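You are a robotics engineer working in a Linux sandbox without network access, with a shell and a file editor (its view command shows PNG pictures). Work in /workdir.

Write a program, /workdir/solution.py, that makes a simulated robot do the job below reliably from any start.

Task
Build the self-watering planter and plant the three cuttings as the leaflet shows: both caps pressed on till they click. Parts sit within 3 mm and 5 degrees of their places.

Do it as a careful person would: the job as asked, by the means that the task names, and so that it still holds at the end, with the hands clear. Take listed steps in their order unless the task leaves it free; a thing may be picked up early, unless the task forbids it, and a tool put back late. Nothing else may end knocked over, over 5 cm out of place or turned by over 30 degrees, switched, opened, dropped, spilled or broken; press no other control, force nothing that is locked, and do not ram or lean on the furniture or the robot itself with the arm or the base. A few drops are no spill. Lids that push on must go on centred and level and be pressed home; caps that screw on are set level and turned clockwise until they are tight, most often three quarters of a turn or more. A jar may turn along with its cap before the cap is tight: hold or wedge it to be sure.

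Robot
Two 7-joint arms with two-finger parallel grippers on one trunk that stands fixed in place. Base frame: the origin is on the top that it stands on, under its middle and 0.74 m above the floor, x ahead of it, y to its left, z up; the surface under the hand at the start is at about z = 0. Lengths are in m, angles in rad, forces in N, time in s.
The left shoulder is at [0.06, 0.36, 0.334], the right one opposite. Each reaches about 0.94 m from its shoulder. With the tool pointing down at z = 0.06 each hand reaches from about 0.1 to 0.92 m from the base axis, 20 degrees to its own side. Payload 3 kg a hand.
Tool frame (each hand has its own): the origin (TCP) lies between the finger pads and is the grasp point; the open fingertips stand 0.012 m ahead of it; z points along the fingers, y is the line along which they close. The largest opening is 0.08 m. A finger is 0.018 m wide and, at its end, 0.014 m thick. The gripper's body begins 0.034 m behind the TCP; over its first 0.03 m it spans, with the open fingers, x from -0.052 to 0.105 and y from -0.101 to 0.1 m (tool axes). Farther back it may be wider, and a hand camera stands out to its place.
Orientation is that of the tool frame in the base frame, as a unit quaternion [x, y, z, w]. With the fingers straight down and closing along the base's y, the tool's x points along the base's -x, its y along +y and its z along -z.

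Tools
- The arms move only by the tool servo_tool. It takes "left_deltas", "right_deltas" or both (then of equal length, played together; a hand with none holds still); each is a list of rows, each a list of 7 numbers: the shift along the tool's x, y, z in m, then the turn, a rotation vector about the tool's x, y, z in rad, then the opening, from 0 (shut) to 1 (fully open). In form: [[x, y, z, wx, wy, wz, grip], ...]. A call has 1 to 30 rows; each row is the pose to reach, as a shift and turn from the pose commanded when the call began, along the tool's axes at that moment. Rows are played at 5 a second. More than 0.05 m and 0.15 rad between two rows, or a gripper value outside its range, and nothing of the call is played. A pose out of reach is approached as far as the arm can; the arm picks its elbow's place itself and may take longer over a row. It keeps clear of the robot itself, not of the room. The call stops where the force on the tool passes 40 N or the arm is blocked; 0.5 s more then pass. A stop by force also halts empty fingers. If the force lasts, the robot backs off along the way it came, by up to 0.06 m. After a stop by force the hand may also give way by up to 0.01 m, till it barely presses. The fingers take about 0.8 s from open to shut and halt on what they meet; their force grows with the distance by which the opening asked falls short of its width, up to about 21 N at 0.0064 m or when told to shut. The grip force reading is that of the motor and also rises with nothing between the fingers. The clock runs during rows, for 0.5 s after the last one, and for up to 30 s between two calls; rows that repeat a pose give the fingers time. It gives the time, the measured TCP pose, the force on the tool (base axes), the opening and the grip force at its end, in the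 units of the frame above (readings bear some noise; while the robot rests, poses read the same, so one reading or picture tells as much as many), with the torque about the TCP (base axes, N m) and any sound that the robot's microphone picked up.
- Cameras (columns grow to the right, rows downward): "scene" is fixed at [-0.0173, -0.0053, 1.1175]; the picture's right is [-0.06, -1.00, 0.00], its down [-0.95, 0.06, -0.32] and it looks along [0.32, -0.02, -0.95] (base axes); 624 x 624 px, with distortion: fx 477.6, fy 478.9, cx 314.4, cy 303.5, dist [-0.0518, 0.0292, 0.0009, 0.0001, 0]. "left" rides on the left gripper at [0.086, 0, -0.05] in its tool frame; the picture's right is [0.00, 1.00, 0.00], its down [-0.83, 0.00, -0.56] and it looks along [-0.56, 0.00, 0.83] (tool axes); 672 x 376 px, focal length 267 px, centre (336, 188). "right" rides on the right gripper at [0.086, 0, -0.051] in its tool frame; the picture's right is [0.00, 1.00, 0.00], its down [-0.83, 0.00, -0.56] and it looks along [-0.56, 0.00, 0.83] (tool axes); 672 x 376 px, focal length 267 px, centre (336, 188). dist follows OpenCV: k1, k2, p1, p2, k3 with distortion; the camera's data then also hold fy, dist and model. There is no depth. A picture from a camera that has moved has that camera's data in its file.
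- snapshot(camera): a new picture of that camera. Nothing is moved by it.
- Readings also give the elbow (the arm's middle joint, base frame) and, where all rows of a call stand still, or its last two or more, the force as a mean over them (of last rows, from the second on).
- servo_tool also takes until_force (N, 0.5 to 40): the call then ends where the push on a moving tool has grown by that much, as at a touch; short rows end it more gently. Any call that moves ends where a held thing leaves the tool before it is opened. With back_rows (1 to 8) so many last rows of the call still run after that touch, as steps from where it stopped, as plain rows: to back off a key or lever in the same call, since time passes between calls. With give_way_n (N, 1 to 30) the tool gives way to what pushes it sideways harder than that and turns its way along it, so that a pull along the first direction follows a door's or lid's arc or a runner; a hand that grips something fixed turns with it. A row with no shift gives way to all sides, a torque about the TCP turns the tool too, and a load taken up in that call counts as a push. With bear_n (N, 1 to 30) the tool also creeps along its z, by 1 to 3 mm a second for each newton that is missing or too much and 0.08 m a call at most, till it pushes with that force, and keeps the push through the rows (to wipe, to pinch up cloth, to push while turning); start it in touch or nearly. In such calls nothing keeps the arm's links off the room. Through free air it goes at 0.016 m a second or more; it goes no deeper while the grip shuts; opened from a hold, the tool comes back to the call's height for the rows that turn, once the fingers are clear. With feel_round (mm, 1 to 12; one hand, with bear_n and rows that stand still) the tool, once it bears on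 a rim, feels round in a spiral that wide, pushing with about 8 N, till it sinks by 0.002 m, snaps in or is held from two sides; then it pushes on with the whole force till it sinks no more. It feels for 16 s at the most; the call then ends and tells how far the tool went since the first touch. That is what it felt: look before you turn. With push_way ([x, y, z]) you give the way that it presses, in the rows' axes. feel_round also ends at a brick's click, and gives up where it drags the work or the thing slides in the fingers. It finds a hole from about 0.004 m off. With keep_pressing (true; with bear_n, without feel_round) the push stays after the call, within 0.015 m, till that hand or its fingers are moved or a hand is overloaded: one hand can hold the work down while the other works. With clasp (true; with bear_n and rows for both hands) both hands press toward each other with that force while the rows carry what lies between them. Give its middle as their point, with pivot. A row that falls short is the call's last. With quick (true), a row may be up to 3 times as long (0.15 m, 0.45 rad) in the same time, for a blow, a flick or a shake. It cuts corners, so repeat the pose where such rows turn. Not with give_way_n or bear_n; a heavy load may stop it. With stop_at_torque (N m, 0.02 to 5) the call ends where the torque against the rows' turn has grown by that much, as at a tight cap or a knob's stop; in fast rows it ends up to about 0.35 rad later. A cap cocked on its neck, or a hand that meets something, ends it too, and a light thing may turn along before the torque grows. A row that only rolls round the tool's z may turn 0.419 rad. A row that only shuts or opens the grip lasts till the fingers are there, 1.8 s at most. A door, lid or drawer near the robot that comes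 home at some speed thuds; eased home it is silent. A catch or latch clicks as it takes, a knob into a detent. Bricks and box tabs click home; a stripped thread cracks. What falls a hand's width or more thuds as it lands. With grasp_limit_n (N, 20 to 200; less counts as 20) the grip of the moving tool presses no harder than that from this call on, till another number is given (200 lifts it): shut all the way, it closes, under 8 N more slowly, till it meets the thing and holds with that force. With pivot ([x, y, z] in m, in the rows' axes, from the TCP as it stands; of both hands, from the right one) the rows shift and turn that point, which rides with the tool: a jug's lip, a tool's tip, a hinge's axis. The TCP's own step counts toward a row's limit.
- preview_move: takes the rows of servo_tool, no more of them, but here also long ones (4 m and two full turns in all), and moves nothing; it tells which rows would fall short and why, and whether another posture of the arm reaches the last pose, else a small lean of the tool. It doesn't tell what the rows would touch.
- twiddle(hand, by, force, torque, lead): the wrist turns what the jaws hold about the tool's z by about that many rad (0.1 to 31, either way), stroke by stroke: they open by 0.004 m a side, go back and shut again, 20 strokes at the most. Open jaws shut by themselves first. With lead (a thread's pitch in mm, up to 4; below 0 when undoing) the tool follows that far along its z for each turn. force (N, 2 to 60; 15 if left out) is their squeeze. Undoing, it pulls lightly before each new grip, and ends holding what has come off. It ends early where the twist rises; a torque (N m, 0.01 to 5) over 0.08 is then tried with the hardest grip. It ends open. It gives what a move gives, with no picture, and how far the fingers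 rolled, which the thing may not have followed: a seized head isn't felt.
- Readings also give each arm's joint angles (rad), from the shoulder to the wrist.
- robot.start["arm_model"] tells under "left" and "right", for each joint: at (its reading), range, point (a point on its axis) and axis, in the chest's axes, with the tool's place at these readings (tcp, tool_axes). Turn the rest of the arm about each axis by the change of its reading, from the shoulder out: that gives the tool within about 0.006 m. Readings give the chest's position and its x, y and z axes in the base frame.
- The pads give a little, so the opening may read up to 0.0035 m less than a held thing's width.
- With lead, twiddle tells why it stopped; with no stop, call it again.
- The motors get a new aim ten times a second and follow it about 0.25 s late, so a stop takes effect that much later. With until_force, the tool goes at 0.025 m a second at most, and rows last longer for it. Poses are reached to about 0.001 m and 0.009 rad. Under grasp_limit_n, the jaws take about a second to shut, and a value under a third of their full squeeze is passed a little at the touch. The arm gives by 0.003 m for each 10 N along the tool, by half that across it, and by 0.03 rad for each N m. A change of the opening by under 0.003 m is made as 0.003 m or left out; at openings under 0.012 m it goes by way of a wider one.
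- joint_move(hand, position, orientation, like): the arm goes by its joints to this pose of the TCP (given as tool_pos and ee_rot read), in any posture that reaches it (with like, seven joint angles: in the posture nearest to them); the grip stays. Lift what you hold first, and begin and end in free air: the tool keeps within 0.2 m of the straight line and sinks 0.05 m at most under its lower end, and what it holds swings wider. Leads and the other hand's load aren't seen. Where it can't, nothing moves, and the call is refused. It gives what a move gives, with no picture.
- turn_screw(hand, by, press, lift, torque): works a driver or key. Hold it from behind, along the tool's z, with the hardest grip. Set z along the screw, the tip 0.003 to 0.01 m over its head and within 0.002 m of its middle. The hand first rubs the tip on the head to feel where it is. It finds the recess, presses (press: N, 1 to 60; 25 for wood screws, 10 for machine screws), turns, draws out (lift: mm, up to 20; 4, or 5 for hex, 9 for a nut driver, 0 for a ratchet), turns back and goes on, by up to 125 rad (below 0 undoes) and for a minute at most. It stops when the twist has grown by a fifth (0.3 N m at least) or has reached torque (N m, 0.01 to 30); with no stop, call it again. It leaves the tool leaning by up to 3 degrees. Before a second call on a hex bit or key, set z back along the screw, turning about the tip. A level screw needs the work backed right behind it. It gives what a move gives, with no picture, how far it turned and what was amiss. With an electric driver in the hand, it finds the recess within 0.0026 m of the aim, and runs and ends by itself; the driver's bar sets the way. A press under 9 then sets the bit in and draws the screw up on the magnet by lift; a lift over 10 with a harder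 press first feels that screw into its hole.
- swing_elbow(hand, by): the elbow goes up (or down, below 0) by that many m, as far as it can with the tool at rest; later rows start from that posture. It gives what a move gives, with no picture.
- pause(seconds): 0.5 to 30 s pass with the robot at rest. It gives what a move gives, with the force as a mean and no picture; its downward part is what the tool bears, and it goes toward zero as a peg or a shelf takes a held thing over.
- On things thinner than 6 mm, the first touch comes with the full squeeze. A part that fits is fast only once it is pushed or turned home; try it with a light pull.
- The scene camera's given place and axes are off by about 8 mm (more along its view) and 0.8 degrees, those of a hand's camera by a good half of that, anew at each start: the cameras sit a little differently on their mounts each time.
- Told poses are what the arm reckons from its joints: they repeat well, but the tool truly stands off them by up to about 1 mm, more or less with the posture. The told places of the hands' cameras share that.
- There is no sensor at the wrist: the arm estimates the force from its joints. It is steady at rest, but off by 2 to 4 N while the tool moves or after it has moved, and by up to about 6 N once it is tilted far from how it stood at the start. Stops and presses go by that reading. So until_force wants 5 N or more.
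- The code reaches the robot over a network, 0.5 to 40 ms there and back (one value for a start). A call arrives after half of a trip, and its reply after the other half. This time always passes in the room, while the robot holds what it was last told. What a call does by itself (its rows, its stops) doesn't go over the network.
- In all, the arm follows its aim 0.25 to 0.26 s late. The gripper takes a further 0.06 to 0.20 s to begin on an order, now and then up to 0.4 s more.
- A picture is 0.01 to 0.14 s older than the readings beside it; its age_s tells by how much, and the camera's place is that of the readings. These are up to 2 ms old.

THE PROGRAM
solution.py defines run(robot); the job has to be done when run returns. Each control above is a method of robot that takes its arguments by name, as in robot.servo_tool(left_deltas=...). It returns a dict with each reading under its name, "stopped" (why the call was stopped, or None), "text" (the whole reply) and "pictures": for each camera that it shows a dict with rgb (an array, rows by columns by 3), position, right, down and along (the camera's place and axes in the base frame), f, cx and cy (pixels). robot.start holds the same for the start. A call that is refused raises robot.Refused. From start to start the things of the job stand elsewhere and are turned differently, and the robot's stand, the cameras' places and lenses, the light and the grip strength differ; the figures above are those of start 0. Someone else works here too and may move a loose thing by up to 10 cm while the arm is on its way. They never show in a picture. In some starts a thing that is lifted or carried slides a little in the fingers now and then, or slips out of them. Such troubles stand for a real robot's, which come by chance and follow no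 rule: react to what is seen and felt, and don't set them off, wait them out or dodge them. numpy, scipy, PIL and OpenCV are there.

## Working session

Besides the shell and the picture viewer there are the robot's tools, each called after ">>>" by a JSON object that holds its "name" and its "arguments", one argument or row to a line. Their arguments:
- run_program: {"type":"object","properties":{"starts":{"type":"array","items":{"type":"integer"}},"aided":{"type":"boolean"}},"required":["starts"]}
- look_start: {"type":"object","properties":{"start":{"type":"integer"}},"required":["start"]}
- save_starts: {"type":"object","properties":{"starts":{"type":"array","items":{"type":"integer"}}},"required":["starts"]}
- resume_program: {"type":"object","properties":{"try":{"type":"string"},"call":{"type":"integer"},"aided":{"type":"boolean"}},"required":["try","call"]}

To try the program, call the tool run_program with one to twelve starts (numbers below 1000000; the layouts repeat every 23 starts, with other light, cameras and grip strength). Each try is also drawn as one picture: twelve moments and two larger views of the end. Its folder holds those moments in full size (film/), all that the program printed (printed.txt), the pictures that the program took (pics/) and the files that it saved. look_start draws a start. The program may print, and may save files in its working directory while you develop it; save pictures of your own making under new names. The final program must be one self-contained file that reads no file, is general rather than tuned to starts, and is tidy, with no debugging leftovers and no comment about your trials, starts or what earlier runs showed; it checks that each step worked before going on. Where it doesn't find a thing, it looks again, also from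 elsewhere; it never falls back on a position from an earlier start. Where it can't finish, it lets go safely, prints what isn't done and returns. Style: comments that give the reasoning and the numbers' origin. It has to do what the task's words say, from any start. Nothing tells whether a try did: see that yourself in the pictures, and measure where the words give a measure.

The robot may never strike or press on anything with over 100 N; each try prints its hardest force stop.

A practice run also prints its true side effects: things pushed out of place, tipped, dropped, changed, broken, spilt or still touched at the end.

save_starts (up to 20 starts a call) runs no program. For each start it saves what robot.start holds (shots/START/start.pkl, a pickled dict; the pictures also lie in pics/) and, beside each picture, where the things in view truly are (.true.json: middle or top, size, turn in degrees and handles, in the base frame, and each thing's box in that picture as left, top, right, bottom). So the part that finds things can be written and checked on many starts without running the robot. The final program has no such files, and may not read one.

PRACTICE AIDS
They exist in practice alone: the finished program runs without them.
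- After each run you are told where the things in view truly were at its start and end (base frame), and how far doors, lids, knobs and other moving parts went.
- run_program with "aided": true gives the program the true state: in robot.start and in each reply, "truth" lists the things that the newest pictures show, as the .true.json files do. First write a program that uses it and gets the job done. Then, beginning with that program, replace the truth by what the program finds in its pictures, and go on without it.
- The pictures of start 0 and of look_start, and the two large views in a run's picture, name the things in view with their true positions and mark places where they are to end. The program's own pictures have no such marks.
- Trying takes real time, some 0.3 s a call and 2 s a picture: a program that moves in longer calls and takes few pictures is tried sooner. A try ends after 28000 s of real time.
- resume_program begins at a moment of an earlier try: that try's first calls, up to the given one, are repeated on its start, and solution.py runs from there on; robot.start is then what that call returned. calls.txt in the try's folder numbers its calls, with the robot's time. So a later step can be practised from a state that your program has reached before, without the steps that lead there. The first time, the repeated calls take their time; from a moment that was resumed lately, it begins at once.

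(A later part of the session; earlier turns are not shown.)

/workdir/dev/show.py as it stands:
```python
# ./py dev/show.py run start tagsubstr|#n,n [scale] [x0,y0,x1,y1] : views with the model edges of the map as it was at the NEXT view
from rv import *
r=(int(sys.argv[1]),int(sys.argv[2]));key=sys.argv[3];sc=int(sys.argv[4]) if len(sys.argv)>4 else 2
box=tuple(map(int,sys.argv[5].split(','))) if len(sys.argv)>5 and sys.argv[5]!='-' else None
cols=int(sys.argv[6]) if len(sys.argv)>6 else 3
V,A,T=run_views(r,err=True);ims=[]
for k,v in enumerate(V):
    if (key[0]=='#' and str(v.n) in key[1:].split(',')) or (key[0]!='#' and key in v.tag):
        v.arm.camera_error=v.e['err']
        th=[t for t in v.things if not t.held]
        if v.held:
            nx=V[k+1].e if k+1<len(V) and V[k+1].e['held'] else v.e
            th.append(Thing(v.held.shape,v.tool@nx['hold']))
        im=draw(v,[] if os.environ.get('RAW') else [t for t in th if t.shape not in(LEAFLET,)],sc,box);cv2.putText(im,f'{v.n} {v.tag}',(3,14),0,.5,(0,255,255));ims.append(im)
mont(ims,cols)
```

```bash
cd /workdir && sed -n 1,330p src/d_plan.py
```

```text
# ----------------------------------------------------------------------------- planning

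# The least gap to other things for each box of the hand. The fingers work close to things by
# nature and are placed most exactly, so what they have to spare counts two or three times.
HAND_GAPS = np.array([1, 1, 2, 2, 4, 4, 4, 4, 4]) * MM
HAND_WEIGHTS = np.array([3, 3, 2, 2, 1, 1, 1, 1, 1])
LINK_GAP = 0.01
SELF_GAP = 0.022        # the controller falls short of poses where the robot is nearer to itself
# What should be left to spare beyond that, for each kind of gap (see Planner.spare).
LIKED_SPARE = np.array([12, 30, 20, 20]) * MM
# How far each joint stays from the ends of its range. Near those of the wrist the controller
# swings the elbow far out, so they are given a wide berth.
LEAST_SLACK = np.array([0.1, 0.1, 0.1, 0.03, 0.2, 0.12, 0.2])
LIKED_SLACK = np.array([0.4, 0.4, 0.4, 0.2, 0.8, 0.4, 0.7])
UNFIT = 100             # added to the cost of a plan that breaks one of these limits
EASY = 3.0              # a plan that costs no more than this is not worth a detour
DOUBTFUL = 12.0         # one that costs more than this is likely to fail
HOVER = 0.015           # a part is first measured this far over all that is round its place
LATTICE_CORNER, LATTICE_STEP, LATTICE_SIZE = np.array([-110, -130, -190]) * MM, 0.002, (126, 131, 118)


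def fixed_balls(arms):
    """Balls (x, y, z, radius) for the arms' feet and columns, the camera post and its bracket;
    and those from which SELF_GAP is to be kept. As preview_move tells, the controller stays
    0.1 m from a foot's axis in front and 0.11 m at its sides, but pays no heed to the bracket,
    where 4 mm will do."""
    column = [*[[0, 0, z, 60] for z in (150, 185, 220, 260)],
              *[[x, y, 30, 60] for x in (-40, -100) for y in (-40, 40)]]
    feet = [[0, 0, 20, 78], [0, 0, 60, 72], [0, 0, 110, 66]], [[-12, 0, z, 92] for z in (20, 60, 110)]
    bracket = np.array([[0, 0, 10, 50], [0, 0, 60, 40], *[[x, 0, 110, 30] for x in (-80, -40, 0, 20, 45)]])
    post = np.array([[-0.15 * (z - 50), 0, z, 30] for z in range(150, 950, 40)])
    return [np.vstack([*(np.array(foot + column) * MM + [*arm.base, 0] for arm in arms),
                       (bracket - [0, 0, 0, less]) * MM, post * MM]) for foot, less in zip(feet, (0, 18))]


def box_distance(low, high, x, y, z):
    """How far points lie outside a box; below 0 inside."""
    beyond = [np.abs(v - (a + b) / 2) - (b - a) / 2 for v, a, b in zip((x, y, z), low, high)]
    return (np.sqrt(sum(np.maximum(v, 0) ** 2 for v in beyond))
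            + np.minimum(np.maximum(np.maximum(beyond[0], beyond[1]), beyond[2]), 0))


def inside(area, points):
    """How far the points lie within an area (least and greatest x and y)."""
    return np.minimum(points[..., :2] - area[0], area[1] - points[..., :2]).min(-1)


@lru_cache(maxsize=8)
def hand_lattice(opening_mm):
    """What the hand has to spare against a point, for a lattice of points in the tool frame."""
    axes = np.ix_(*(corner + LATTICE_STEP * np.arange(size)
                    for corner, size in zip(LATTICE_CORNER, LATTICE_SIZE)))
    spare = np.full(LATTICE_SIZE, 0.03, np.float32)
    for low, high, least, weight in zip(*hand_boxes(opening_mm * MM), HAND_GAPS, HAND_WEIGHTS):
        distance = box_distance(low, high, *axes)
        np.minimum(spare, weight * (distance - least), out=spare, casting="unsafe")
    return spare


def hand_to_table(poses, opening):
    """What the hand has to spare against the table, at each tool pose. The table's height is
    known best of all, so this counts three times."""
    lows, highs = hand_boxes(opening)
    heights = (poses[:, None, 2, 3] + poses[:, 2, :3] @ (lows + highs).T / 2
               - np.abs(poses[:, 2, :3]) @ (highs - lows).T / 2)
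    return 3 * ((heights - HAND_GAPS) * HAND_WEIGHTS).min(1)


def hand_to_points(poses, opening, points):
    """What the hand has to spare against the points, at each tool pose."""
    lattice, spare = hand_lattice(round(opening / MM)), np.full(len(poses), 0.03)
    to_cells = (pose_of(LATTICE_STEP / 2 - LATTICE_CORNER) @ inverse(poses) / LATTICE_STEP).astype(np.float32)
    hearts = poses[:, :3, 3] - 0.07 * poses[:, :3, 2]       # all of the hand lies within 0.15 m
    points = points[((points > hearts.min(0) - 0.15) & (points < hearts.max(0) + 0.15)).all(1)]
    for first in range(0, len(poses) if len(points) else 0, 16):
        batch = to_cells[first:first + 16]
        cells = (batch[:, :3, :3] @ points.T.astype(np.float32) + batch[:, :3, 3:]).astype(np.int32)
        spare[first:first + 16] = lattice.take(
            np.ravel_multi_index(cells.swapaxes(0, 1), LATTICE_SIZE, mode="clip")).min(1)
    return spare


def hand_to_balls(poses, opening, balls):
    """The gap between the hand and the nearest ball, at each tool pose."""
    local = (balls[..., :3] - poses[:, None, :3, 3]) @ poses[:, :3, :3]
    k, i = np.nonzero(np.linalg.norm(local + [0, 0, 0.07], axis=2) < 0.3)
    radii = np.broadcast_to(balls[..., 3], local.shape[:2])[k, i]
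    gaps = np.full(len(poses), 0.07)
    for low, high in zip(*hand_boxes(opening)):
        np.minimum.at(gaps, k, box_distance(low, high, *local[k, i].T) - radii)
    return gaps


def strain(*shares, unfit=UNFIT):
    """What it costs each plan to have only these shares of the room that it would like to spare."""
    shares = np.column_stack(shares)
    worst = shares.min(1)
    return 2 * ((1 - shares.clip(-3, 1)) ** 2).sum(1) + (worst < 0) * (unfit - 10 * worst)


def cheapest(plans):
    return min(filter(None, plans), key=lambda plan: plan.cost, default=None)


class Place:
    """Where a thing is or is to go: its pose, how far straight up it has to be lifted from there,
    and in how many ways it may be turned about the vertical (0: any)."""

    def __init__(self, pose, lift=PICK_LIFT, turns=1, spot=False):
        self.pose, self.lift, self.turns = pose, lift, turns
        self.spot = spot        # a free spot of the table, where it may not have room every way round

    def turned(self, shape, shares):
        """Its poses for these shares of a full turn."""
        shares = np.floor(shares * self.turns) / self.turns if self.turns else shares
        middle = placed(self.pose, shape.middle)
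        return moved(turns_about(2, 2 * np.pi * shares) @ moved(self.pose, -middle), middle)

    def nearest(self, shape, pose):
        """Of its poses, the one that is turned least from this."""
        poses = self.turned(shape, np.arange(1440) / 1440)
        return poses[np.sum(poses[:, :3, :3] * pose[:3, :3], (1, 2)).argmax()]


class Push(Place):
    """Where the gauge tube hangs upright just over the table and just behind a thing, to push that
    along by shift."""

    def __init__(self, thing, shift):
        self.thing, self.shift = thing, shift
        corners = placed(thing.pose, thing.shape.corners)
        behind = ((corners - thing.middle) @ unit(shift)).min() - TUBE.radius - 0.002
        foot = thing.middle * [1, 1, 0] + behind * unit(shift) + 0.004 * UP
        super().__init__(pose_of(foot), corners[:, 2].max() + HOVER, 0)


class Way:
    """A checked way for a hand: in along its fingers from a gate in free air, then straight down
    to the goal. gate_joints is the arm's posture at the gate."""

    def __init__(self, goal, lift, gate_joints=None, cost=0.0):
        self.goal, self.lift, self.gate_joints, self.cost = goal, lift, gate_joints, cost
        self.above = moved(goal, lift * UP)
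        self.gate = self.above @ pose_of([0, 0, -0.05])

    def steps(self):
        """Poses along the way, from the goal outward."""
        rises = np.linspace(0, self.lift, int(self.lift / 0.035) + 2)
        return [*(moved(self.goal, rise * UP) for rise in rises), (self.above + self.gate) / 2, self.gate]


class Transfer:
    """One hand's plan for taking a thing by a grip and putting it in a place, while the other arm
    waits in the posture aside. hold is the thing's pose in the tool frame."""

    def __init__(self, thing, grip, hold, arm, aside, pick, put, place, cost):
        self.thing, self.grip, self.hold, self.arm, self.aside = thing, grip, hold, arm, aside
        self.pick, self.put, self.place, self.cost = pick, put, place, cost


class Planner:
    """Knows what stands where, and finds grips and ways that touch nothing else."""

    def __init__(self, arms):
        self.arms = arms
        self.things = []
        self.fixed, self.guarded = fixed_balls(arms)
        self.random = np.random.default_rng(0)
        self.tried = []     # (arm, tool pose) that came to nothing since a part was last set down
        # Until the table's edges are seen, the arms stay about where they start.
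        self.fence = np.array([[-0.45, -0.62], [0.73, 0.7]])
        self.table = np.array([[0, -0.4], [0.7, 0.4]])

    def other(self, arm):
        return self.arms[1 - self.arms.index(arm)]

    def all(self, shape):
        return [thing for thing in self.things if thing.shape is shape]

    def rest(self, arm, work=()):
        """The posture in which an arm waits: its hand high over its foot, above all that the
        other does. Its shoulder stands out sideways, so where the work is near its foot, it faces
        the other arm's wrist there; only roughly, so that it need not move for each new part."""
        bearing = 0.0
        for point in sorted(work, key=lambda point: np.linalg.norm((point - arm.base)[:2]))[:1]:
            x, y, _ = point + 0.1 * unit(self.other(arm).base - point) - arm.base
            if np.linalg.norm((point - arm.base)[:2]) < 0.35:
                bearing = np.clip(0.35 * round(np.arctan2(y, x) / 0.35), -1.4, 1.4)
        return arm.posture(pose_of(arm.base) @ turn(z=bearing) @ tool_pose([0.3, 0, 0.72]))[0][0]

    def room(self, without=(), added=()):
        """A search tree of points on the things."""
        things = [thing for thing in self.things if thing not in without and not thing.held]
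        points = np.vstack([[[0, 0, 9]], *(placed(thing.pose, thing.shape.skin) for thing in [*things, *added])])
        return cKDTree(points[points[:, 2] > 0.002], balanced_tree=False)

    def spare(self, arm, joints, opening, room, aside):
        """For each posture, what there is to spare between hand and room, links and room, arm and
        the robot's fixed parts, arm and the robot's moving parts. The other arm is in the posture
        aside."""
        poses, balls = arm.link_balls(joints)
        hand_spare = np.minimum(hand_to_points(poses, opening, room.data), hand_to_table(poses, opening))

        links, radii = balls[:, 4:], Arm.BALLS[4:]      # from the elbow on
        to_things = room.query(links, distance_upper_bound=0.11)[0]
        link_gap = (np.minimum.reduce([to_things, inside(self.fence, links), links[..., 2]]) - radii).min(1)
        palms = poses[:, :3, 3] - 0.07 * poses[:, :3, 2]        # the hand is a ball of 0.1 m here
        link_gap = np.minimum(link_gap, inside(self.fence, palms) - 0.1)

        def gap_to(robot):
            apart = cdist(links.reshape(-1, 3), robot[:, :3]).reshape(len(links), len(radii), -1)
            return np.minimum((apart - robot[:, 3] - radii[:, None]).min((1, 2)),
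                              hand_to_balls(poses, opening, robot))

        other_pose, other_balls = self.other(arm).link_balls(aside)
        other_hand = placed(other_pose[0], [[0, y, -0.06] for y in (-0.06, 0, 0.06)]
                            + [[0.07, 0, -0.06], [0, 0, -0.02]])
        other = np.vstack([np.c_[other_balls[0], Arm.BALLS], np.c_[other_hand, np.full(5, 0.07)]])
        upper_arm = np.dstack([balls[:, :4], np.tile(Arm.BALLS[:4], (len(balls), 1))])
        folded = np.linalg.norm(balls[:, 8:, None] - balls[:, None, :2], axis=3)    # wrist to shoulder
        moving_gap = np.minimum.reduce([gap_to(other), hand_to_balls(poses, opening, upper_arm),
                                        (folded - Arm.BALLS[:2] - Arm.BALLS[8:, None]).min((1, 2))])
        return np.c_[hand_spare, link_gap - LINK_GAP, gap_to(self.guarded) - SELF_GAP, moving_gap - SELF_GAP]

    def load_gaps(self, points, room):
        """The gap between what is carried (a row of points for each pose) and all else."""
        to_robot = (cdist(points.reshape(-1, 3), self.fixed[:, :3]) - self.fixed[:, 3]).min(1)
        to_things = room.query(points, distance_upper_bound=0.04)[0]
        return np.minimum.reduce([to_robot.reshape(to_things.shape), to_things,
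                                  inside(self.fence, points), points[..., 2]]).min(1)

    def load_costs(self, shape, poses, room, on_table=False):
        """What it costs to have a thing of this shape at each of the poses, clear of all else. On
        the table, it is judged just over it and has to be within its edges."""
        skin = shape.sparse_skin[:200 if shape.large else 40]
        points = skin @ poses[:, :3, :3].swapaxes(1, 2) + poses[:, None, :3, 3]
        gaps = self.load_gaps(points + on_table * HOVER * UP, room)
        if on_table:
            gaps = np.minimum(2 * gaps - 0.006, inside(self.table, points).min(1) / 2)
        return strain((gaps - 0.006) / 0.015)

    # -- grips

    def path_costs(self, arm, path, swings, opening, room, aside):
        """The costs of a batch of short paths (a list of batches of tool poses), and the postures
        at their ends."""
        joints, reached = arm.posture(path[0], swings)
        shares = np.full((len(joints), 11), np.inf)
        for poses in path:
            joints, there = arm.solve(poses, joints, rounds=4)
            reached &= there
            shares = np.minimum(shares, np.c_[self.spare(arm, joints, opening, room, aside) / LIKED_SPARE,
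                                              (arm.slack(joints) - LEAST_SLACK) / (LIKED_SLACK - LEAST_SLACK)])
        # The controller keeps the robot off itself, so a way that may be a little too tight for it
        # does no harm. That, and what has failed before, is tried only if all else is much worse.
        doubts = -shares[:, 2:4].clip(-0.6, 0)
        shares[:, 2:4] += doubts
        repeats = sum((np.linalg.norm(path[0][:, :3, 3] - pose[:3, 3], axis=1) < 0.08)
                      & (np.sum(path[0][:, :3, :3] * pose[:3, :3], (1, 2)) > 1 + 2 * np.cos(0.6))
                      for user, pose in self.tried if user is arm)
        return (strain(shares) + 2 * UNFIT * ~reached + 0.4 * np.abs(swings) + 20 * doubts.sum(1) + 2 * repeats
                + 2 * (np.abs(joints[:, 0]) - 1.8).clip(0)                  # an arm turned backward
                + (0.9 - joints[:, 3]).clip(0)                              # an arm stretched out
                + 0.02 * np.abs(joints[:, 6] - arm.joints[6])), joints      # a long turn of the wrist

    def best_way(self, arm, goals, lift, opening, thing, aside, costs=0.0):
        """The cheapest Way to one of these tool poses at the thing, or None."""
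        ways, room = [], self.room([thing])
        for swing in (0, -0.5, 0.5, -1, 1):
            more, joints = self.path_costs(arm, Way(goals, lift).steps(), swing, opening, room, aside)
            more += costs
            best = more.argmin()
            ways += [Way(goals[best], lift, joints[best], more[best])] * bool(more[best] < UNFIT)
        return cheapest(ways)

    def poke(self, thing):
        """The arm, its Way and the other arm's posture for pressing on the middle of the thing's
        top with shut fingers. Best they stand upright; where they lean, their lower edge presses."""
        top = placed(thing.pose, thing.shape.height * UP)
        yaws, pitches = np.mgrid[0:360:15, -45:46:15].reshape(2, -1) * DEG
        goals = np.array([tool_pose(top, yaw, pitch) @ pose_of([0.009 * np.sign(pitch), 0, -FINGERTIP])
                          for yaw, pitch in zip(yaws, pitches)])
        asides = [self.rest(self.other(arm), [top]) for arm in self.arms]
        ways = [self.best_way(arm, goals, 0.01, 0.0, thing, aside, 3 * np.abs(pitches))
                for arm, aside in zip(self.arms, asides)]
        if not any(ways):
            raise Trouble(f"no hand gets onto the {thing.shape.name}")
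        best = ways.index(cheapest(ways))
        return self.arms[best], ways[best], asides[best]

    def way_down(self, arm, place):
        """The Way by which the arm brings its load to the place as it holds it now, or None."""
        poses = place.turned(arm.load.shape, np.arange(72) / 72)
        costs = self.load_costs(arm.load.shape, poses, self.room(), True) if place.spot else 0.0
        return self.best_way(arm, poses @ inverse(arm.hold), place.lift, arm.grip.openings[1], arm.load,
                             self.other(arm).joints, costs)

    def allows(self, pose, opening):
        """Whether a hand with this pose is clear of things and table, if only just."""
        return min(hand_to_points(pose[None], opening, self.room().data)[0],
                   hand_to_table(pose[None], opening)[0] / 2) > -0.006

    def transfer(self, thing, place=None, start=None, without=(), added=(), enough=1.5):
        """The cheapest Transfer of the thing from start (where it is, if left out) to the place,
        or None. With no place it is only picked up. The search ends at a cost that is enough."""
        shape, ends = thing.shape, [start or Place(thing.pose, thing.lift), *([place] if place else [])]
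        around = self.room([thing, *without], added)
        best = None
        for grip in shape.grips:
            search = GripSearch(self, thing, grip, ends, around)
            for arm in sorted(self.arms, key=lambda arm: search.reach(arm)):
                if best and best.cost < enough + grip.cost:
                    return best
                best = cheapest([best, search.best(arm, enough)])
        return best

    def free_spots(self, thing, away_from=()):
        """Roomy spots on the table, within easy reach, to set the thing down on; the best first."""
        xs, ys = (np.arange(low + 0.08, high - 0.08, 0.02) for low, high in self.table.T)
        spots = np.array([[x, y, 0] for x in xs for y in ys])
        room = np.minimum(cKDTree(self.room([thing]).data[1:, :2]).query(spots[:, :2])[0], inside(self.table, spots))
        reach = np.array([np.linalg.norm(spots - arm.base, axis=1) for arm in self.arms])
        usable = (room > thing.shape.width / 2 + 0.015) & (reach.min(0) > 0.2) & (spots[:, 0] > 0.15)
        for point in away_from:
            usable &= np.linalg.norm(spots[:, :2] - point[:2], axis=1) > 0.16
        merit = ((room - thing.shape.radius).clip(max=0.1) - 0.1 * (reach.max(0) - 0.65).clip(0)
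                 - 0.5 * (0.34 - reach.min(0)).clip(0))
        found = []
```

```bash
cd /workdir && sed -n 330,621p src/d_plan.py
```

```text
        found = []
        while usable.any() and len(found) < 4:
            found.append(spots[usable][merit[usable].argmax()])
            usable &= np.linalg.norm(spots - found[-1], axis=1) > 0.12
        return found

    def stopover(self, thing, place, upright, stops=0):
        """The Transfer that sets the thing down on a free spot, upright or on its side, so that it
        goes on to the place easily; or the first of several that do. Its cost is that of the
        whole way. None if there is none."""
        for spot in self.free_spots(thing)[:3]:
            onward = self.transfer(thing, place, Place(thing.set_down(spot, upright), turns=0, spot=True))
            if onward:
                stop = Place(onward.pick.goal @ onward.hold, HOVER, thing.shape.turns if upright else 1)
                first = self.first_move(thing, stop, stops)
                if first:
                    first.cost += onward.cost + 1
                    return first
        return None

    def first_move(self, thing, place, stops=2):
        """The first Transfer of the cheapest way to the place with no more than so many stops."""
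        best = self.transfer(thing, place)
        if not stops or (best and best.cost < EASY):
            return best
        alone = self.transfer(thing)
        if not alone or (best and best.cost < alone.cost + 2):
            return best
        if not thing.standing:
            best = cheapest([best, self.stopover(thing, place, False)])
        if stops > 1 and thing.shape.stands and (thing.standing or not best):
            best = cheapest([best, self.stopover(thing, place, True, int(not thing.standing))])
        return best

    def clearing_move(self, thing):
        """If a loose neighbour makes the thing hard to get at: the Transfer that takes that one
        out of the way. Otherwise None."""
        alone = self.transfer(thing, enough=1)
        limit = alone.cost - 1 if alone else UNFIT
        if limit < 1:
            return None
        near = sorted((other for other in self.things if other is not thing and other.shape.stands
                       and not other.fitted and np.linalg.norm(other.middle - thing.middle) < 0.22),
                      key=lambda other: np.linalg.norm((other.middle - thing.middle)[:2]))
        for gone in [[other] for other in near] + [near] * (len(near) > 1):
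            freed = self.transfer(thing, without=gone, enough=1)
            for other in gone if freed and freed.cost < limit else ():
                for spot in self.free_spots(other, [thing.middle]):
                    stop = Place(other.set_down(spot, other.standing), HOVER, 0, spot=True)
                    move = self.transfer(other, stop)
                    if move and move.cost < limit + 1:
                        return move
        return None

    def early_move(self, thing, place, planter, gone):
        """If the thing will be hard to get at once the parts gone stand in the planter: the Transfer
        that takes it to a free spot now. Otherwise None."""
        later = self.transfer(thing, without=gone, added=planter, enough=EASY - 1)
        if later and later.cost < EASY:
            return None
        now = self.transfer(thing, enough=1)
        if not now or now.cost > (later.cost - 0.5 if later else DOUBTFUL):
            return None
        return self.stopover(thing, place, thing.standing)

    def pushing_move(self, thing):
        """Close to an arm's foot there may be no room for a hand, yet enough for the gauge tube. The
        Transfer that takes the tube to a Push after which the thing can be gripped; or None. Round
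        things slide off each other, so a push is no longer than 60 mm."""
        tube, moves = self.all(TUBE)[0], []
        if tube.fitted or tube is thing or not tube.standing:
            return None
        room = self.room([thing, tube])
        for shift in ring(0.06, [0, 0, 0], 12):
            push = Push(thing, shift)
            lane = np.array([moved(thing.pose, share * shift) for share in (0.25, 0.5, 0.75, 1)])
            free = max(*self.load_costs(thing.shape, lane, room, True),
                       *self.load_costs(TUBE, push.pose[None], room, True)) < UNFIT
            onward = free and self.transfer(thing, start=Place(lane[-1]))
            move = onward and self.transfer(tube, push)
            if move:
                move.cost += onward.cost
                moves.append(move)
        return cheapest(moves)

    def next_move(self, things, place):
        """The next Transfer toward getting one of the things into the place, or None."""
        best = None
        for thing in sorted(things, key=lambda thing: np.linalg.norm(thing.middle - place.pose[:3, 3])):
            best = cheapest([best, self.transfer(thing, place)])
            if best and best.cost < EASY / 2:
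                break
        if best and best.cost < EASY:
            return best
        for thing in [best.thing] if best else things:
            move = self.clearing_move(thing) or cheapest([best, self.first_move(thing, place)])
            if not move or move.cost > DOUBTFUL:
                move = cheapest([move, self.pushing_move(thing)])
            if move:
                return move
        return None


class RouteSearch:
    """Looks for a way through free air for an arm, from where it is to the goal posture."""

    def __init__(self, planner, arm, goal):
        self.planner, self.arm, self.goal, self.random = planner, arm, goal, planner.random
        self.room, self.aside = planner.room(), planner.other(arm).joints
        self.carried = np.array([[0, side * (arm.width / 2 + 0.007), 0.008] for side in (-1, 1)])    # the fingertips
        if arm.load:
            self.carried = np.vstack([self.carried, placed(arm.hold, arm.load.shape.sparse_skin)])
        self.end_spares, self.ends = self.spares(np.array([arm.joints, goal]))

    def spares(self, joints):
        """What each kind of gap has to spare in each posture, and where the TCP is. The robot knows
        itself far better than the room: there a quarter of the spare will do."""
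        poses = self.arm.forward(joints)[0]
        points = self.carried @ poses[:, :3, :3].swapaxes(1, 2) + poses[:, None, :3, 3]
        return np.c_[self.planner.spare(self.arm, joints, self.arm.width, self.room, self.aside) * [1, 1, 4, 4],
                     self.planner.load_gaps(points, self.room) - 0.004], poses[:, :3, 3]

    def is_free(self, a, b):
        """Whether the straight line of the joints between two postures is free. Near the way's ends
        it may have as little to spare as they have; further on, it needs 20 mm."""
        found, points = self.spares(np.linspace(a, b, int(np.abs(b - a).max() / 0.04) + 2))
        wanted = self.end_spares - 0.002 + (cdist(points, self.ends) - 0.04).clip(0)[..., None] * 0.15
        return (found >= wanted.min(1).clip(max=0.02)).all()

    def branch(self, joints, daring):
        """A posture in free sight of this one, or None. Its tool is drawn toward the height and the
        reach where the arm is at ease, and changed at random."""
        pose = self.arm.forward(joints)[0][0]
        outward = (pose[:3, 3] - self.arm.base) * [1, 1, 0]
        easing = unit(outward) * np.clip(np.linalg.norm(outward), 0.36, 0.6) - outward
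        stray = self.random.normal(size=7) * daring
        rise = self.random.uniform(0.02, 0.2) * np.sign(0.5 - pose[2, 3])
        shift = rise * UP + self.random.uniform() * easing + 0.06 * stray[:3]
        found, reached = self.arm.solve(moved(pose @ turn(*0.2 * stray[3:6]), shift),
                                        joints + np.eye(7)[2] * 0.2 * stray[6], rounds=15)
        usable = reached[0] and (self.arm.slack(found) > LEAST_SLACK / 2).all()
        return found[0] if usable and self.is_free(joints, found[0]) else None

    def first_path(self):
        """A tree of free lines grows from each end till the two see each other."""
        trees = [[[self.arm.joints]], [[self.goal]]]
        for attempt in range(600):
            grown, facing = trees[attempt % 2], trees[1 - attempt % 2]
            path = grown[self.random.integers(len(grown))]
            if attempt:
                path = [*path, self.branch(path[-1], min(attempt / 30, 1))]
                if path[-1] is None:
                    continue
                grown.append(path)
            for rest in [facing[0], *facing[1:][-3:]]:
                if self.is_free(path[-1], rest[-1]):
                    return (path + rest[::-1])[::1 - 2 * (attempt % 2)]
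        return None

    def burden(self, path):
        """The tool's way along the path, counted the more the higher it is."""
        points = self.arm.forward(np.vstack([np.linspace(a, b, 8) for a, b in zip(path, path[1:])]))[0][:, :3, 3]
        return np.linalg.norm(np.diff(points, axis=0), axis=1) @ (0.1 + points[1:, 2])

    def best(self):
        """The postures to go through, or None. A load is carried by as short and low a way as may
        be, for what falls from high up bounces far: the path's corners are cut at random."""
        path = self.first_path()
        for _ in range(60 if path and self.arm.load else 0):
            if len(path) < 3:
                break
            k = self.random.integers(1, len(path) - 1)
            before, corner, after = path[k - 1:k + 2]
            shortcut = before + self.random.uniform() * (after - before) + 0.1 * self.random.normal(size=7)
            for cut in ([before, after], [before, corner + self.random.uniform() * (shortcut - corner), after]):
                if (self.burden(cut) < self.burden([before, corner, after]) - 0.001
                        and (len(cut) < 3 or (self.arm.slack(cut[1]) > LEAST_SLACK / 2).all())
                        and all(map(self.is_free, cut, cut[1:]))):
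                    path[k - 1:k + 2] = cut
                    break
        return path and path[1:]


class GripSearch:
    """Looks for the best way to take a thing by one of its grips from one place to another.

    Among the things the window for a hand may be only a few degrees wide. So candidates are drawn
    at random, and the best are improved by small changes. A candidate is a row of numbers from 0
    to 1: four for the hold (see Grip.holds), and for each of the two places how the thing is
    turned there and how far the elbow swings out.
    """

    CHANGES = np.array([0.03, 0.015, 0.2, 0.2, 0.03, 0.1, 0.03, 0.1])   # how much each number changes
    BOUNDED = [2, 3, 5, 7]      # the others are angles, which wrap round

    def __init__(self, planner, thing, grip, ends, around):
        self.planner, self.thing, self.grip, self.ends, self.around = planner, thing, grip, ends, around
        self.middles = [placed(end.pose, thing.shape.middle) for end in ends]
        # The hand alone rules out most candidates, whichever arm it is on. Those that the table
        # only just forbids are mended. Some chance in the choice keeps the candidates varied.
        random = planner.random
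        draws = random.uniform(size=(20000, 8))
        draws[:, 5::2] = 0.5 + (draws[:, 5::2] - 0.5) * (random.uniform(size=(len(draws), 1)) < 0.4)
        draws = draws[np.argsort(self.hand_costs(draws) + random.exponential(3, len(draws)))[:1000]]
        costs = self.table_costs(draws)
        for _ in range(3):
            draws, costs = self.improved(draws, costs, self.table_costs, 4, 0.7)
        costs = self.hand_costs(draws, thorough=True)
        self.draws = draws[np.argsort(costs + random.exponential(1, len(draws)))[:240]]

    def improved(self, draws, costs, cost_of, tries, size):
        """Each candidate, or the best of so many random changes of it if that is better."""
        random, shape = self.planner.random, (len(draws), tries, len(self.CHANGES))
        changes = size * self.CHANGES * random.normal(size=shape) * (random.uniform(size=shape) < 0.6)
        changed = draws[:, None] + changes
        changed[..., self.BOUNDED] = changed[..., self.BOUNDED].clip(0, 1)
        found = cost_of(changed.reshape(-1, shape[2])).reshape(-1, tries)
        best = changed[np.arange(len(draws)), found.argmin(1)]
        return np.where((found.min(1) < costs)[:, None], best, draws), np.minimum(costs, found.min(1))

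    def bred(self, cost_of, enough):
        """The best candidate after some generations, and its cost."""
        draws, costs = self.draws, cost_of(self.draws)
        for generation in range(12):
            keep = np.argsort(costs)[:max(12 - generation, 4)]
            draws, costs = draws[keep], costs[keep]
            hopeless = costs[0] > UNFIT and costs[0] % UNFIT > 100 / (1 + generation)
            if (generation > 1 and costs[0] < enough) or (generation > 3 and hopeless):
                break
            draws, costs = self.improved(draws, costs, cost_of, 12, 0.85 ** generation)
        return draws[[costs.argmin()]], costs.min()

    def table_costs(self, draws):
        spares = [hand_to_table(poses, opening) for poses, opening in zip(self.goals(draws)[1], self.grip.openings)]
        return strain(np.min(spares, 0) / LIKED_SPARE[0])

    def hand_costs(self, draws, thorough=False):
        holds, goals, costs = self.goals(draws)
        for poses, opening in zip(goals, self.grip.openings):
            spares = [hand_to_table(poses, opening)]
            if thorough:
                spares += [hand_to_points(poses, opening, self.around.data), self.own_spare(holds),
                           hand_to_balls(poses, opening, self.planner.guarded) - SELF_GAP]
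            costs += strain(np.min(spares, 0) / LIKED_SPARE[0], unfit=0)
        return costs

    def reach(self, arm):
        """How far the places are from where this arm works best."""
        return sum(abs(np.linalg.norm(middle - arm.base) - 0.47) for middle in self.middles)

    def own_spare(self, holds):
        """What the hand has to spare against the thing itself, whose pose it knows best."""
        return 2 * hand_to_points(inverse(holds), self.grip.openings[0], self.thing.shape.skin)

    def goals(self, draws):
        """The holds, the tool's poses at the places, and what the holds cost."""
        holds, costs = self.grip.holds(*draws[:, :4].T)
        goals = [end.turned(self.thing.shape, draws[:, 4 + 2 * k]) @ inverse(holds)
                 for k, end in enumerate(self.ends)]
        # Upright fingers grip most surely, and a camera that hangs low judges distances badly.
        return holds, goals, costs + sum(0.35 * np.arccos(np.clip(-poses[:, 2, 2], -1, 1)) ** 2
                                         - 0.8 * poses[:, 2, 0].clip(max=0) for poses in goals)

    def judge(self, arm, aside, draws):
        holds, goals, costs = self.goals(draws)
        costs += strain(self.own_spare(holds) / LIKED_SPARE[0])
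        ways = [Way(poses, end.lift) for poses, end in zip(goals, self.ends)]
        for k, (way, opening) in enumerate(zip(ways, self.grip.openings)):
            swings = 2.4 * (draws[:, 5 + 2 * k] - 0.5)
            beyond = [moved(way.goal, self.ends[k].shift)] if isinstance(self.ends[k], Push) else []
            more, way.gate_joints = self.planner.path_costs(
                arm, beyond + way.steps(), swings, opening, self.around, aside)
            # The empty hand passes the thing itself on its way in or out.
            passing = [inverse(way.goal @ holds) @ moved(way.goal, rise * UP) for rise in (0.012, 0.024, 0.04)]
            spare = hand_to_points(np.vstack(passing), opening, self.thing.shape.skin).reshape(3, -1).min(0)
            costs = costs + more + strain(spare / 0.002)
            costs += self.planner.load_costs(self.thing.shape, way.gate @ holds, self.around)
            if self.ends[k].spot:
                costs += self.planner.load_costs(self.thing.shape, way.goal @ holds, self.around, True)
        return holds, ways, costs

    def best(self, arm, enough):
        """The cheapest Transfer by this arm, or None."""
        if max(np.linalg.norm(middle - arm.base) for middle in self.middles) > 0.95:
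            return None
        aside = self.planner.rest(self.planner.other(arm), self.middles)
        draws, cost = self.bred(lambda rows: self.judge(arm, aside, rows)[2], enough)
        if cost >= UNFIT:
            return None
        holds, ways, _ = self.judge(arm, aside, draws)
        ways = [Way(way.goal[0], way.lift, way.gate_joints[0]) for way in ways]
        return Transfer(self.thing, self.grip, holds[0], arm, aside, ways[0], ways[-1], self.ends[-1], cost)
```

```bash
cd /workdir && cat dev/hooks.py | head -90; RAW=1 ./py dev/show.py 31 139 '#871,878,883,886' 0.9
```

```text
# ---- dev hooks
import pickle, time, traceback
np.set_printoptions(suppress=True, precision=1, linewidth=170)
class Dev:
    truth = []; views = []; lines = []; robot = None; tag = ''; last = None; t = 0
def note(*a):
    Dev.lines.append(f'[{Dev.t:.0f}s #{Dev.robot.n}] ' + ' '.join(f'{x:.2f}' if isinstance(x, float) else str(x) for x in a))
def absorb(reply):
    for t in reply.get('truth') or []:
        if t['name'] in NAMES:
            n = thing_of(t); n.rec = t
            Dev.truth = [o for o in Dev.truth if not (o.shape is n.shape and np.linalg.norm(o.middle - n.middle) < .012)] + [n]
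class Spy:
    def __init__(s, r): s.r = r; s.start = r.start; s.Refused = r.Refused; s.n = 0; Dev.robot = s; absorb(r.start)
    def __getattr__(s, name):
        def call(**k):
            s.n += 1
            if s.n > Dev.most_calls: raise RuntimeError('dev cap on calls')
            try: o = getattr(s.r, name)(**k)
            except s.r.Refused as e:
                note('REFUSED', name, str(e)[:160]); raise
            Dev.t = o.get('time_s', Dev.t)
            if name == 'snapshot': Dev.last = o; absorb(o)
            if o.get('stopped') and 'until_force' not in k: note('STOP', name, o['stopped'][:140])
            if name != 'preview_move' and 'out of reach' in o['text']: note('SHORT', o['text'][o['text'].index('out of reach') - 60:][:200].replace('\n', ' '))
            if 'heard' in o['text']: note('SOUND', name, o['text'][o['text'].index('heard'):][:80].replace('\n', ' '))
            Dev.calls.append((s.n, name, {a: b for a, b in k.items() if 'deltas' not in a}, [o.get(x + y) for x in ('left', 'right') for y in ('_joint angles', '_force', '_tool_pos')]))
            return o
        return call
_view_init = View.__init__
def _spy_view(self, arm, picture, balls, held=None):
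    _view_init(self, arm, picture, balls, held)
    self.n = Dev.robot.n; self.truth = Dev.last.get('truth')
    Dev.views.append(dict(n=self.n, side=arm.side, pic={k: v for k, v in picture.items() if k != 'rgb'}, pose=arm.pose.copy(), width=arm.width, balls=balls.astype(np.float32), truth=self.truth, tag=Dev.tag,
                          held=held and held.shape.name, hold=arm.hold.copy(), mount=arm.mount.copy(), err=arm.camera_error.copy(), gains=arm.gains.copy(), things=[(t.shape.name, t.pose.copy(), t.fitted, t.held) for t in getattr(Dev, 'things', lambda: [])() if not t.lost]))
View.__init__ = _spy_view
def dump():
    pickle.dump(dict(calls=Dev.calls, views=Dev.views, noways=Dev.noways, truth=[t.rec for t in Dev.truth]), open('dev.pkl', 'wb'))
    open('log.txt', 'w').write('\n'.join(Dev.lines) + '\n')
def _near(thing):
    c = [thing_of(t) for t in (Dev.last.get('truth') or []) if NAMES.get(t['name']) is thing.shape]; r = [t for t in (Dev.last.get('truth') or []) if NAMES.get(t['name']) is thing.shape]
    if not c: return None, None
    k = int(np.argmin([np.linalg.norm(t.middle - thing.middle) for t in c])); return c[k], r[k]
def _err(thing):
    t, r = _near(thing)
    return None if t is None else f"{(thing.middle - t.middle) / MM} tilt {tilt_of(thing.pose) / DEG:.1f}/{r['tilt']}" + (f" yaw {yaw_of(thing.pose) / DEG:.1f}/{r['yaw']}" if thing.shape.turns else '')
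def _rec(thing):
    t, r = _near(thing)
    return r and (r['centre'], r['foot_top_z'], r['tilt'], r['yaw'])
Dev.err = _err; Dev.rec = _rec
Dev.pit = lambda w: f"p{np.degrees(np.arctan2(np.hypot(*w.goal[:2, 2]) * np.sign(w.goal[2, 0]), -w.goal[2, 2])):.0f}y{np.degrees(np.arctan2(-w.goal[0, 1], w.goal[1, 1])):.0f}"
Dev.top = lambda: ' '.join('%.2f/%.2f@%d,%d,%d/%d' % l for l in sorted(find.log, reverse=True)[:2])
def _noway(c, arm, joints):
    note('NOWAY', arm.side, arm.joints, joints); Dev.noways.append(dict(side=arm.side, goal=joints, joints=[a.joints for a in c.arms], width=arm.width, fence=c.planner.fence, hold=arm.hold, things=[(t.shape.name, t.pose.copy(), t.held) for t in c.things]))
Dev.noway = _noway; Dev.noways = []
import resource
Dev.mem = lambda: resource.getrusage(resource.RUSAGE_SELF).ru_maxrss // 1024
Dev.most_calls = 1700; Dev.most_troubles = 7; Dev.troubles = 0
def _trouble():
    Dev.troubles += 1
    if Dev.troubles > Dev.most_troubles: raise RuntimeError('dev cap on troubles')
Dev.trouble = _trouble
Dev.calls = []Traceback (most recent call last):
  File "/workdir/dev/show.py", line 3, in <module>
    r=(int(sys.argv[1]),int(sys.argv[2]));key=sys.argv[3];sc=int(sys.argv[4]) if len(sys.argv)>4 else 2
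                                                             ~~~^^^^^^^^^^^^^
ValueError: invalid literal for int() with base 10: '0.9'
```

```bash
cd /workdir && RAW=1 ./py dev/show.py 31 139 '#871,878,883,886' 1; cat dev/show.py
```

```text
(376, 2016, 3)
# ./py dev/show.py run start tagsubstr|#n,n [scale] [x0,y0,x1,y1] : views with the model edges of the map as it was at the NEXT view
from rv import *
r=(int(sys.argv[1]),int(sys.argv[2]));key=sys.argv[3];sc=int(sys.argv[4]) if len(sys.argv)>4 else 2
box=tuple(map(int,sys.argv[5].split(','))) if len(sys.argv)>5 and sys.argv[5]!='-' else None
cols=int(sys.argv[6]) if len(sys.argv)>6 else 3
V,A,T=run_views(r,err=True);ims=[]
for k,v in enumerate(V):
    if (key[0]=='#' and str(v.n) in key[1:].split(',')) or (key[0]!='#' and key in v.tag):
        v.arm.camera_error=v.e['err']
        th=[t for t in v.things if not t.held]
        if v.held:
            nx=V[k+1].e if k+1<len(V) and V[k+1].e['held'] else v.e
            th.append(Thing(v.held.shape,v.tool@nx['hold']))
        im=draw(v,[] if os.environ.get('RAW') else [t for t in th if t.shape not in(LEAFLET,)],sc,box);cv2.putText(im,f'{v.n} {v.tag}',(3,14),0,.5,(0,255,255));ims.append(im)
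mont(ims,cols)
```

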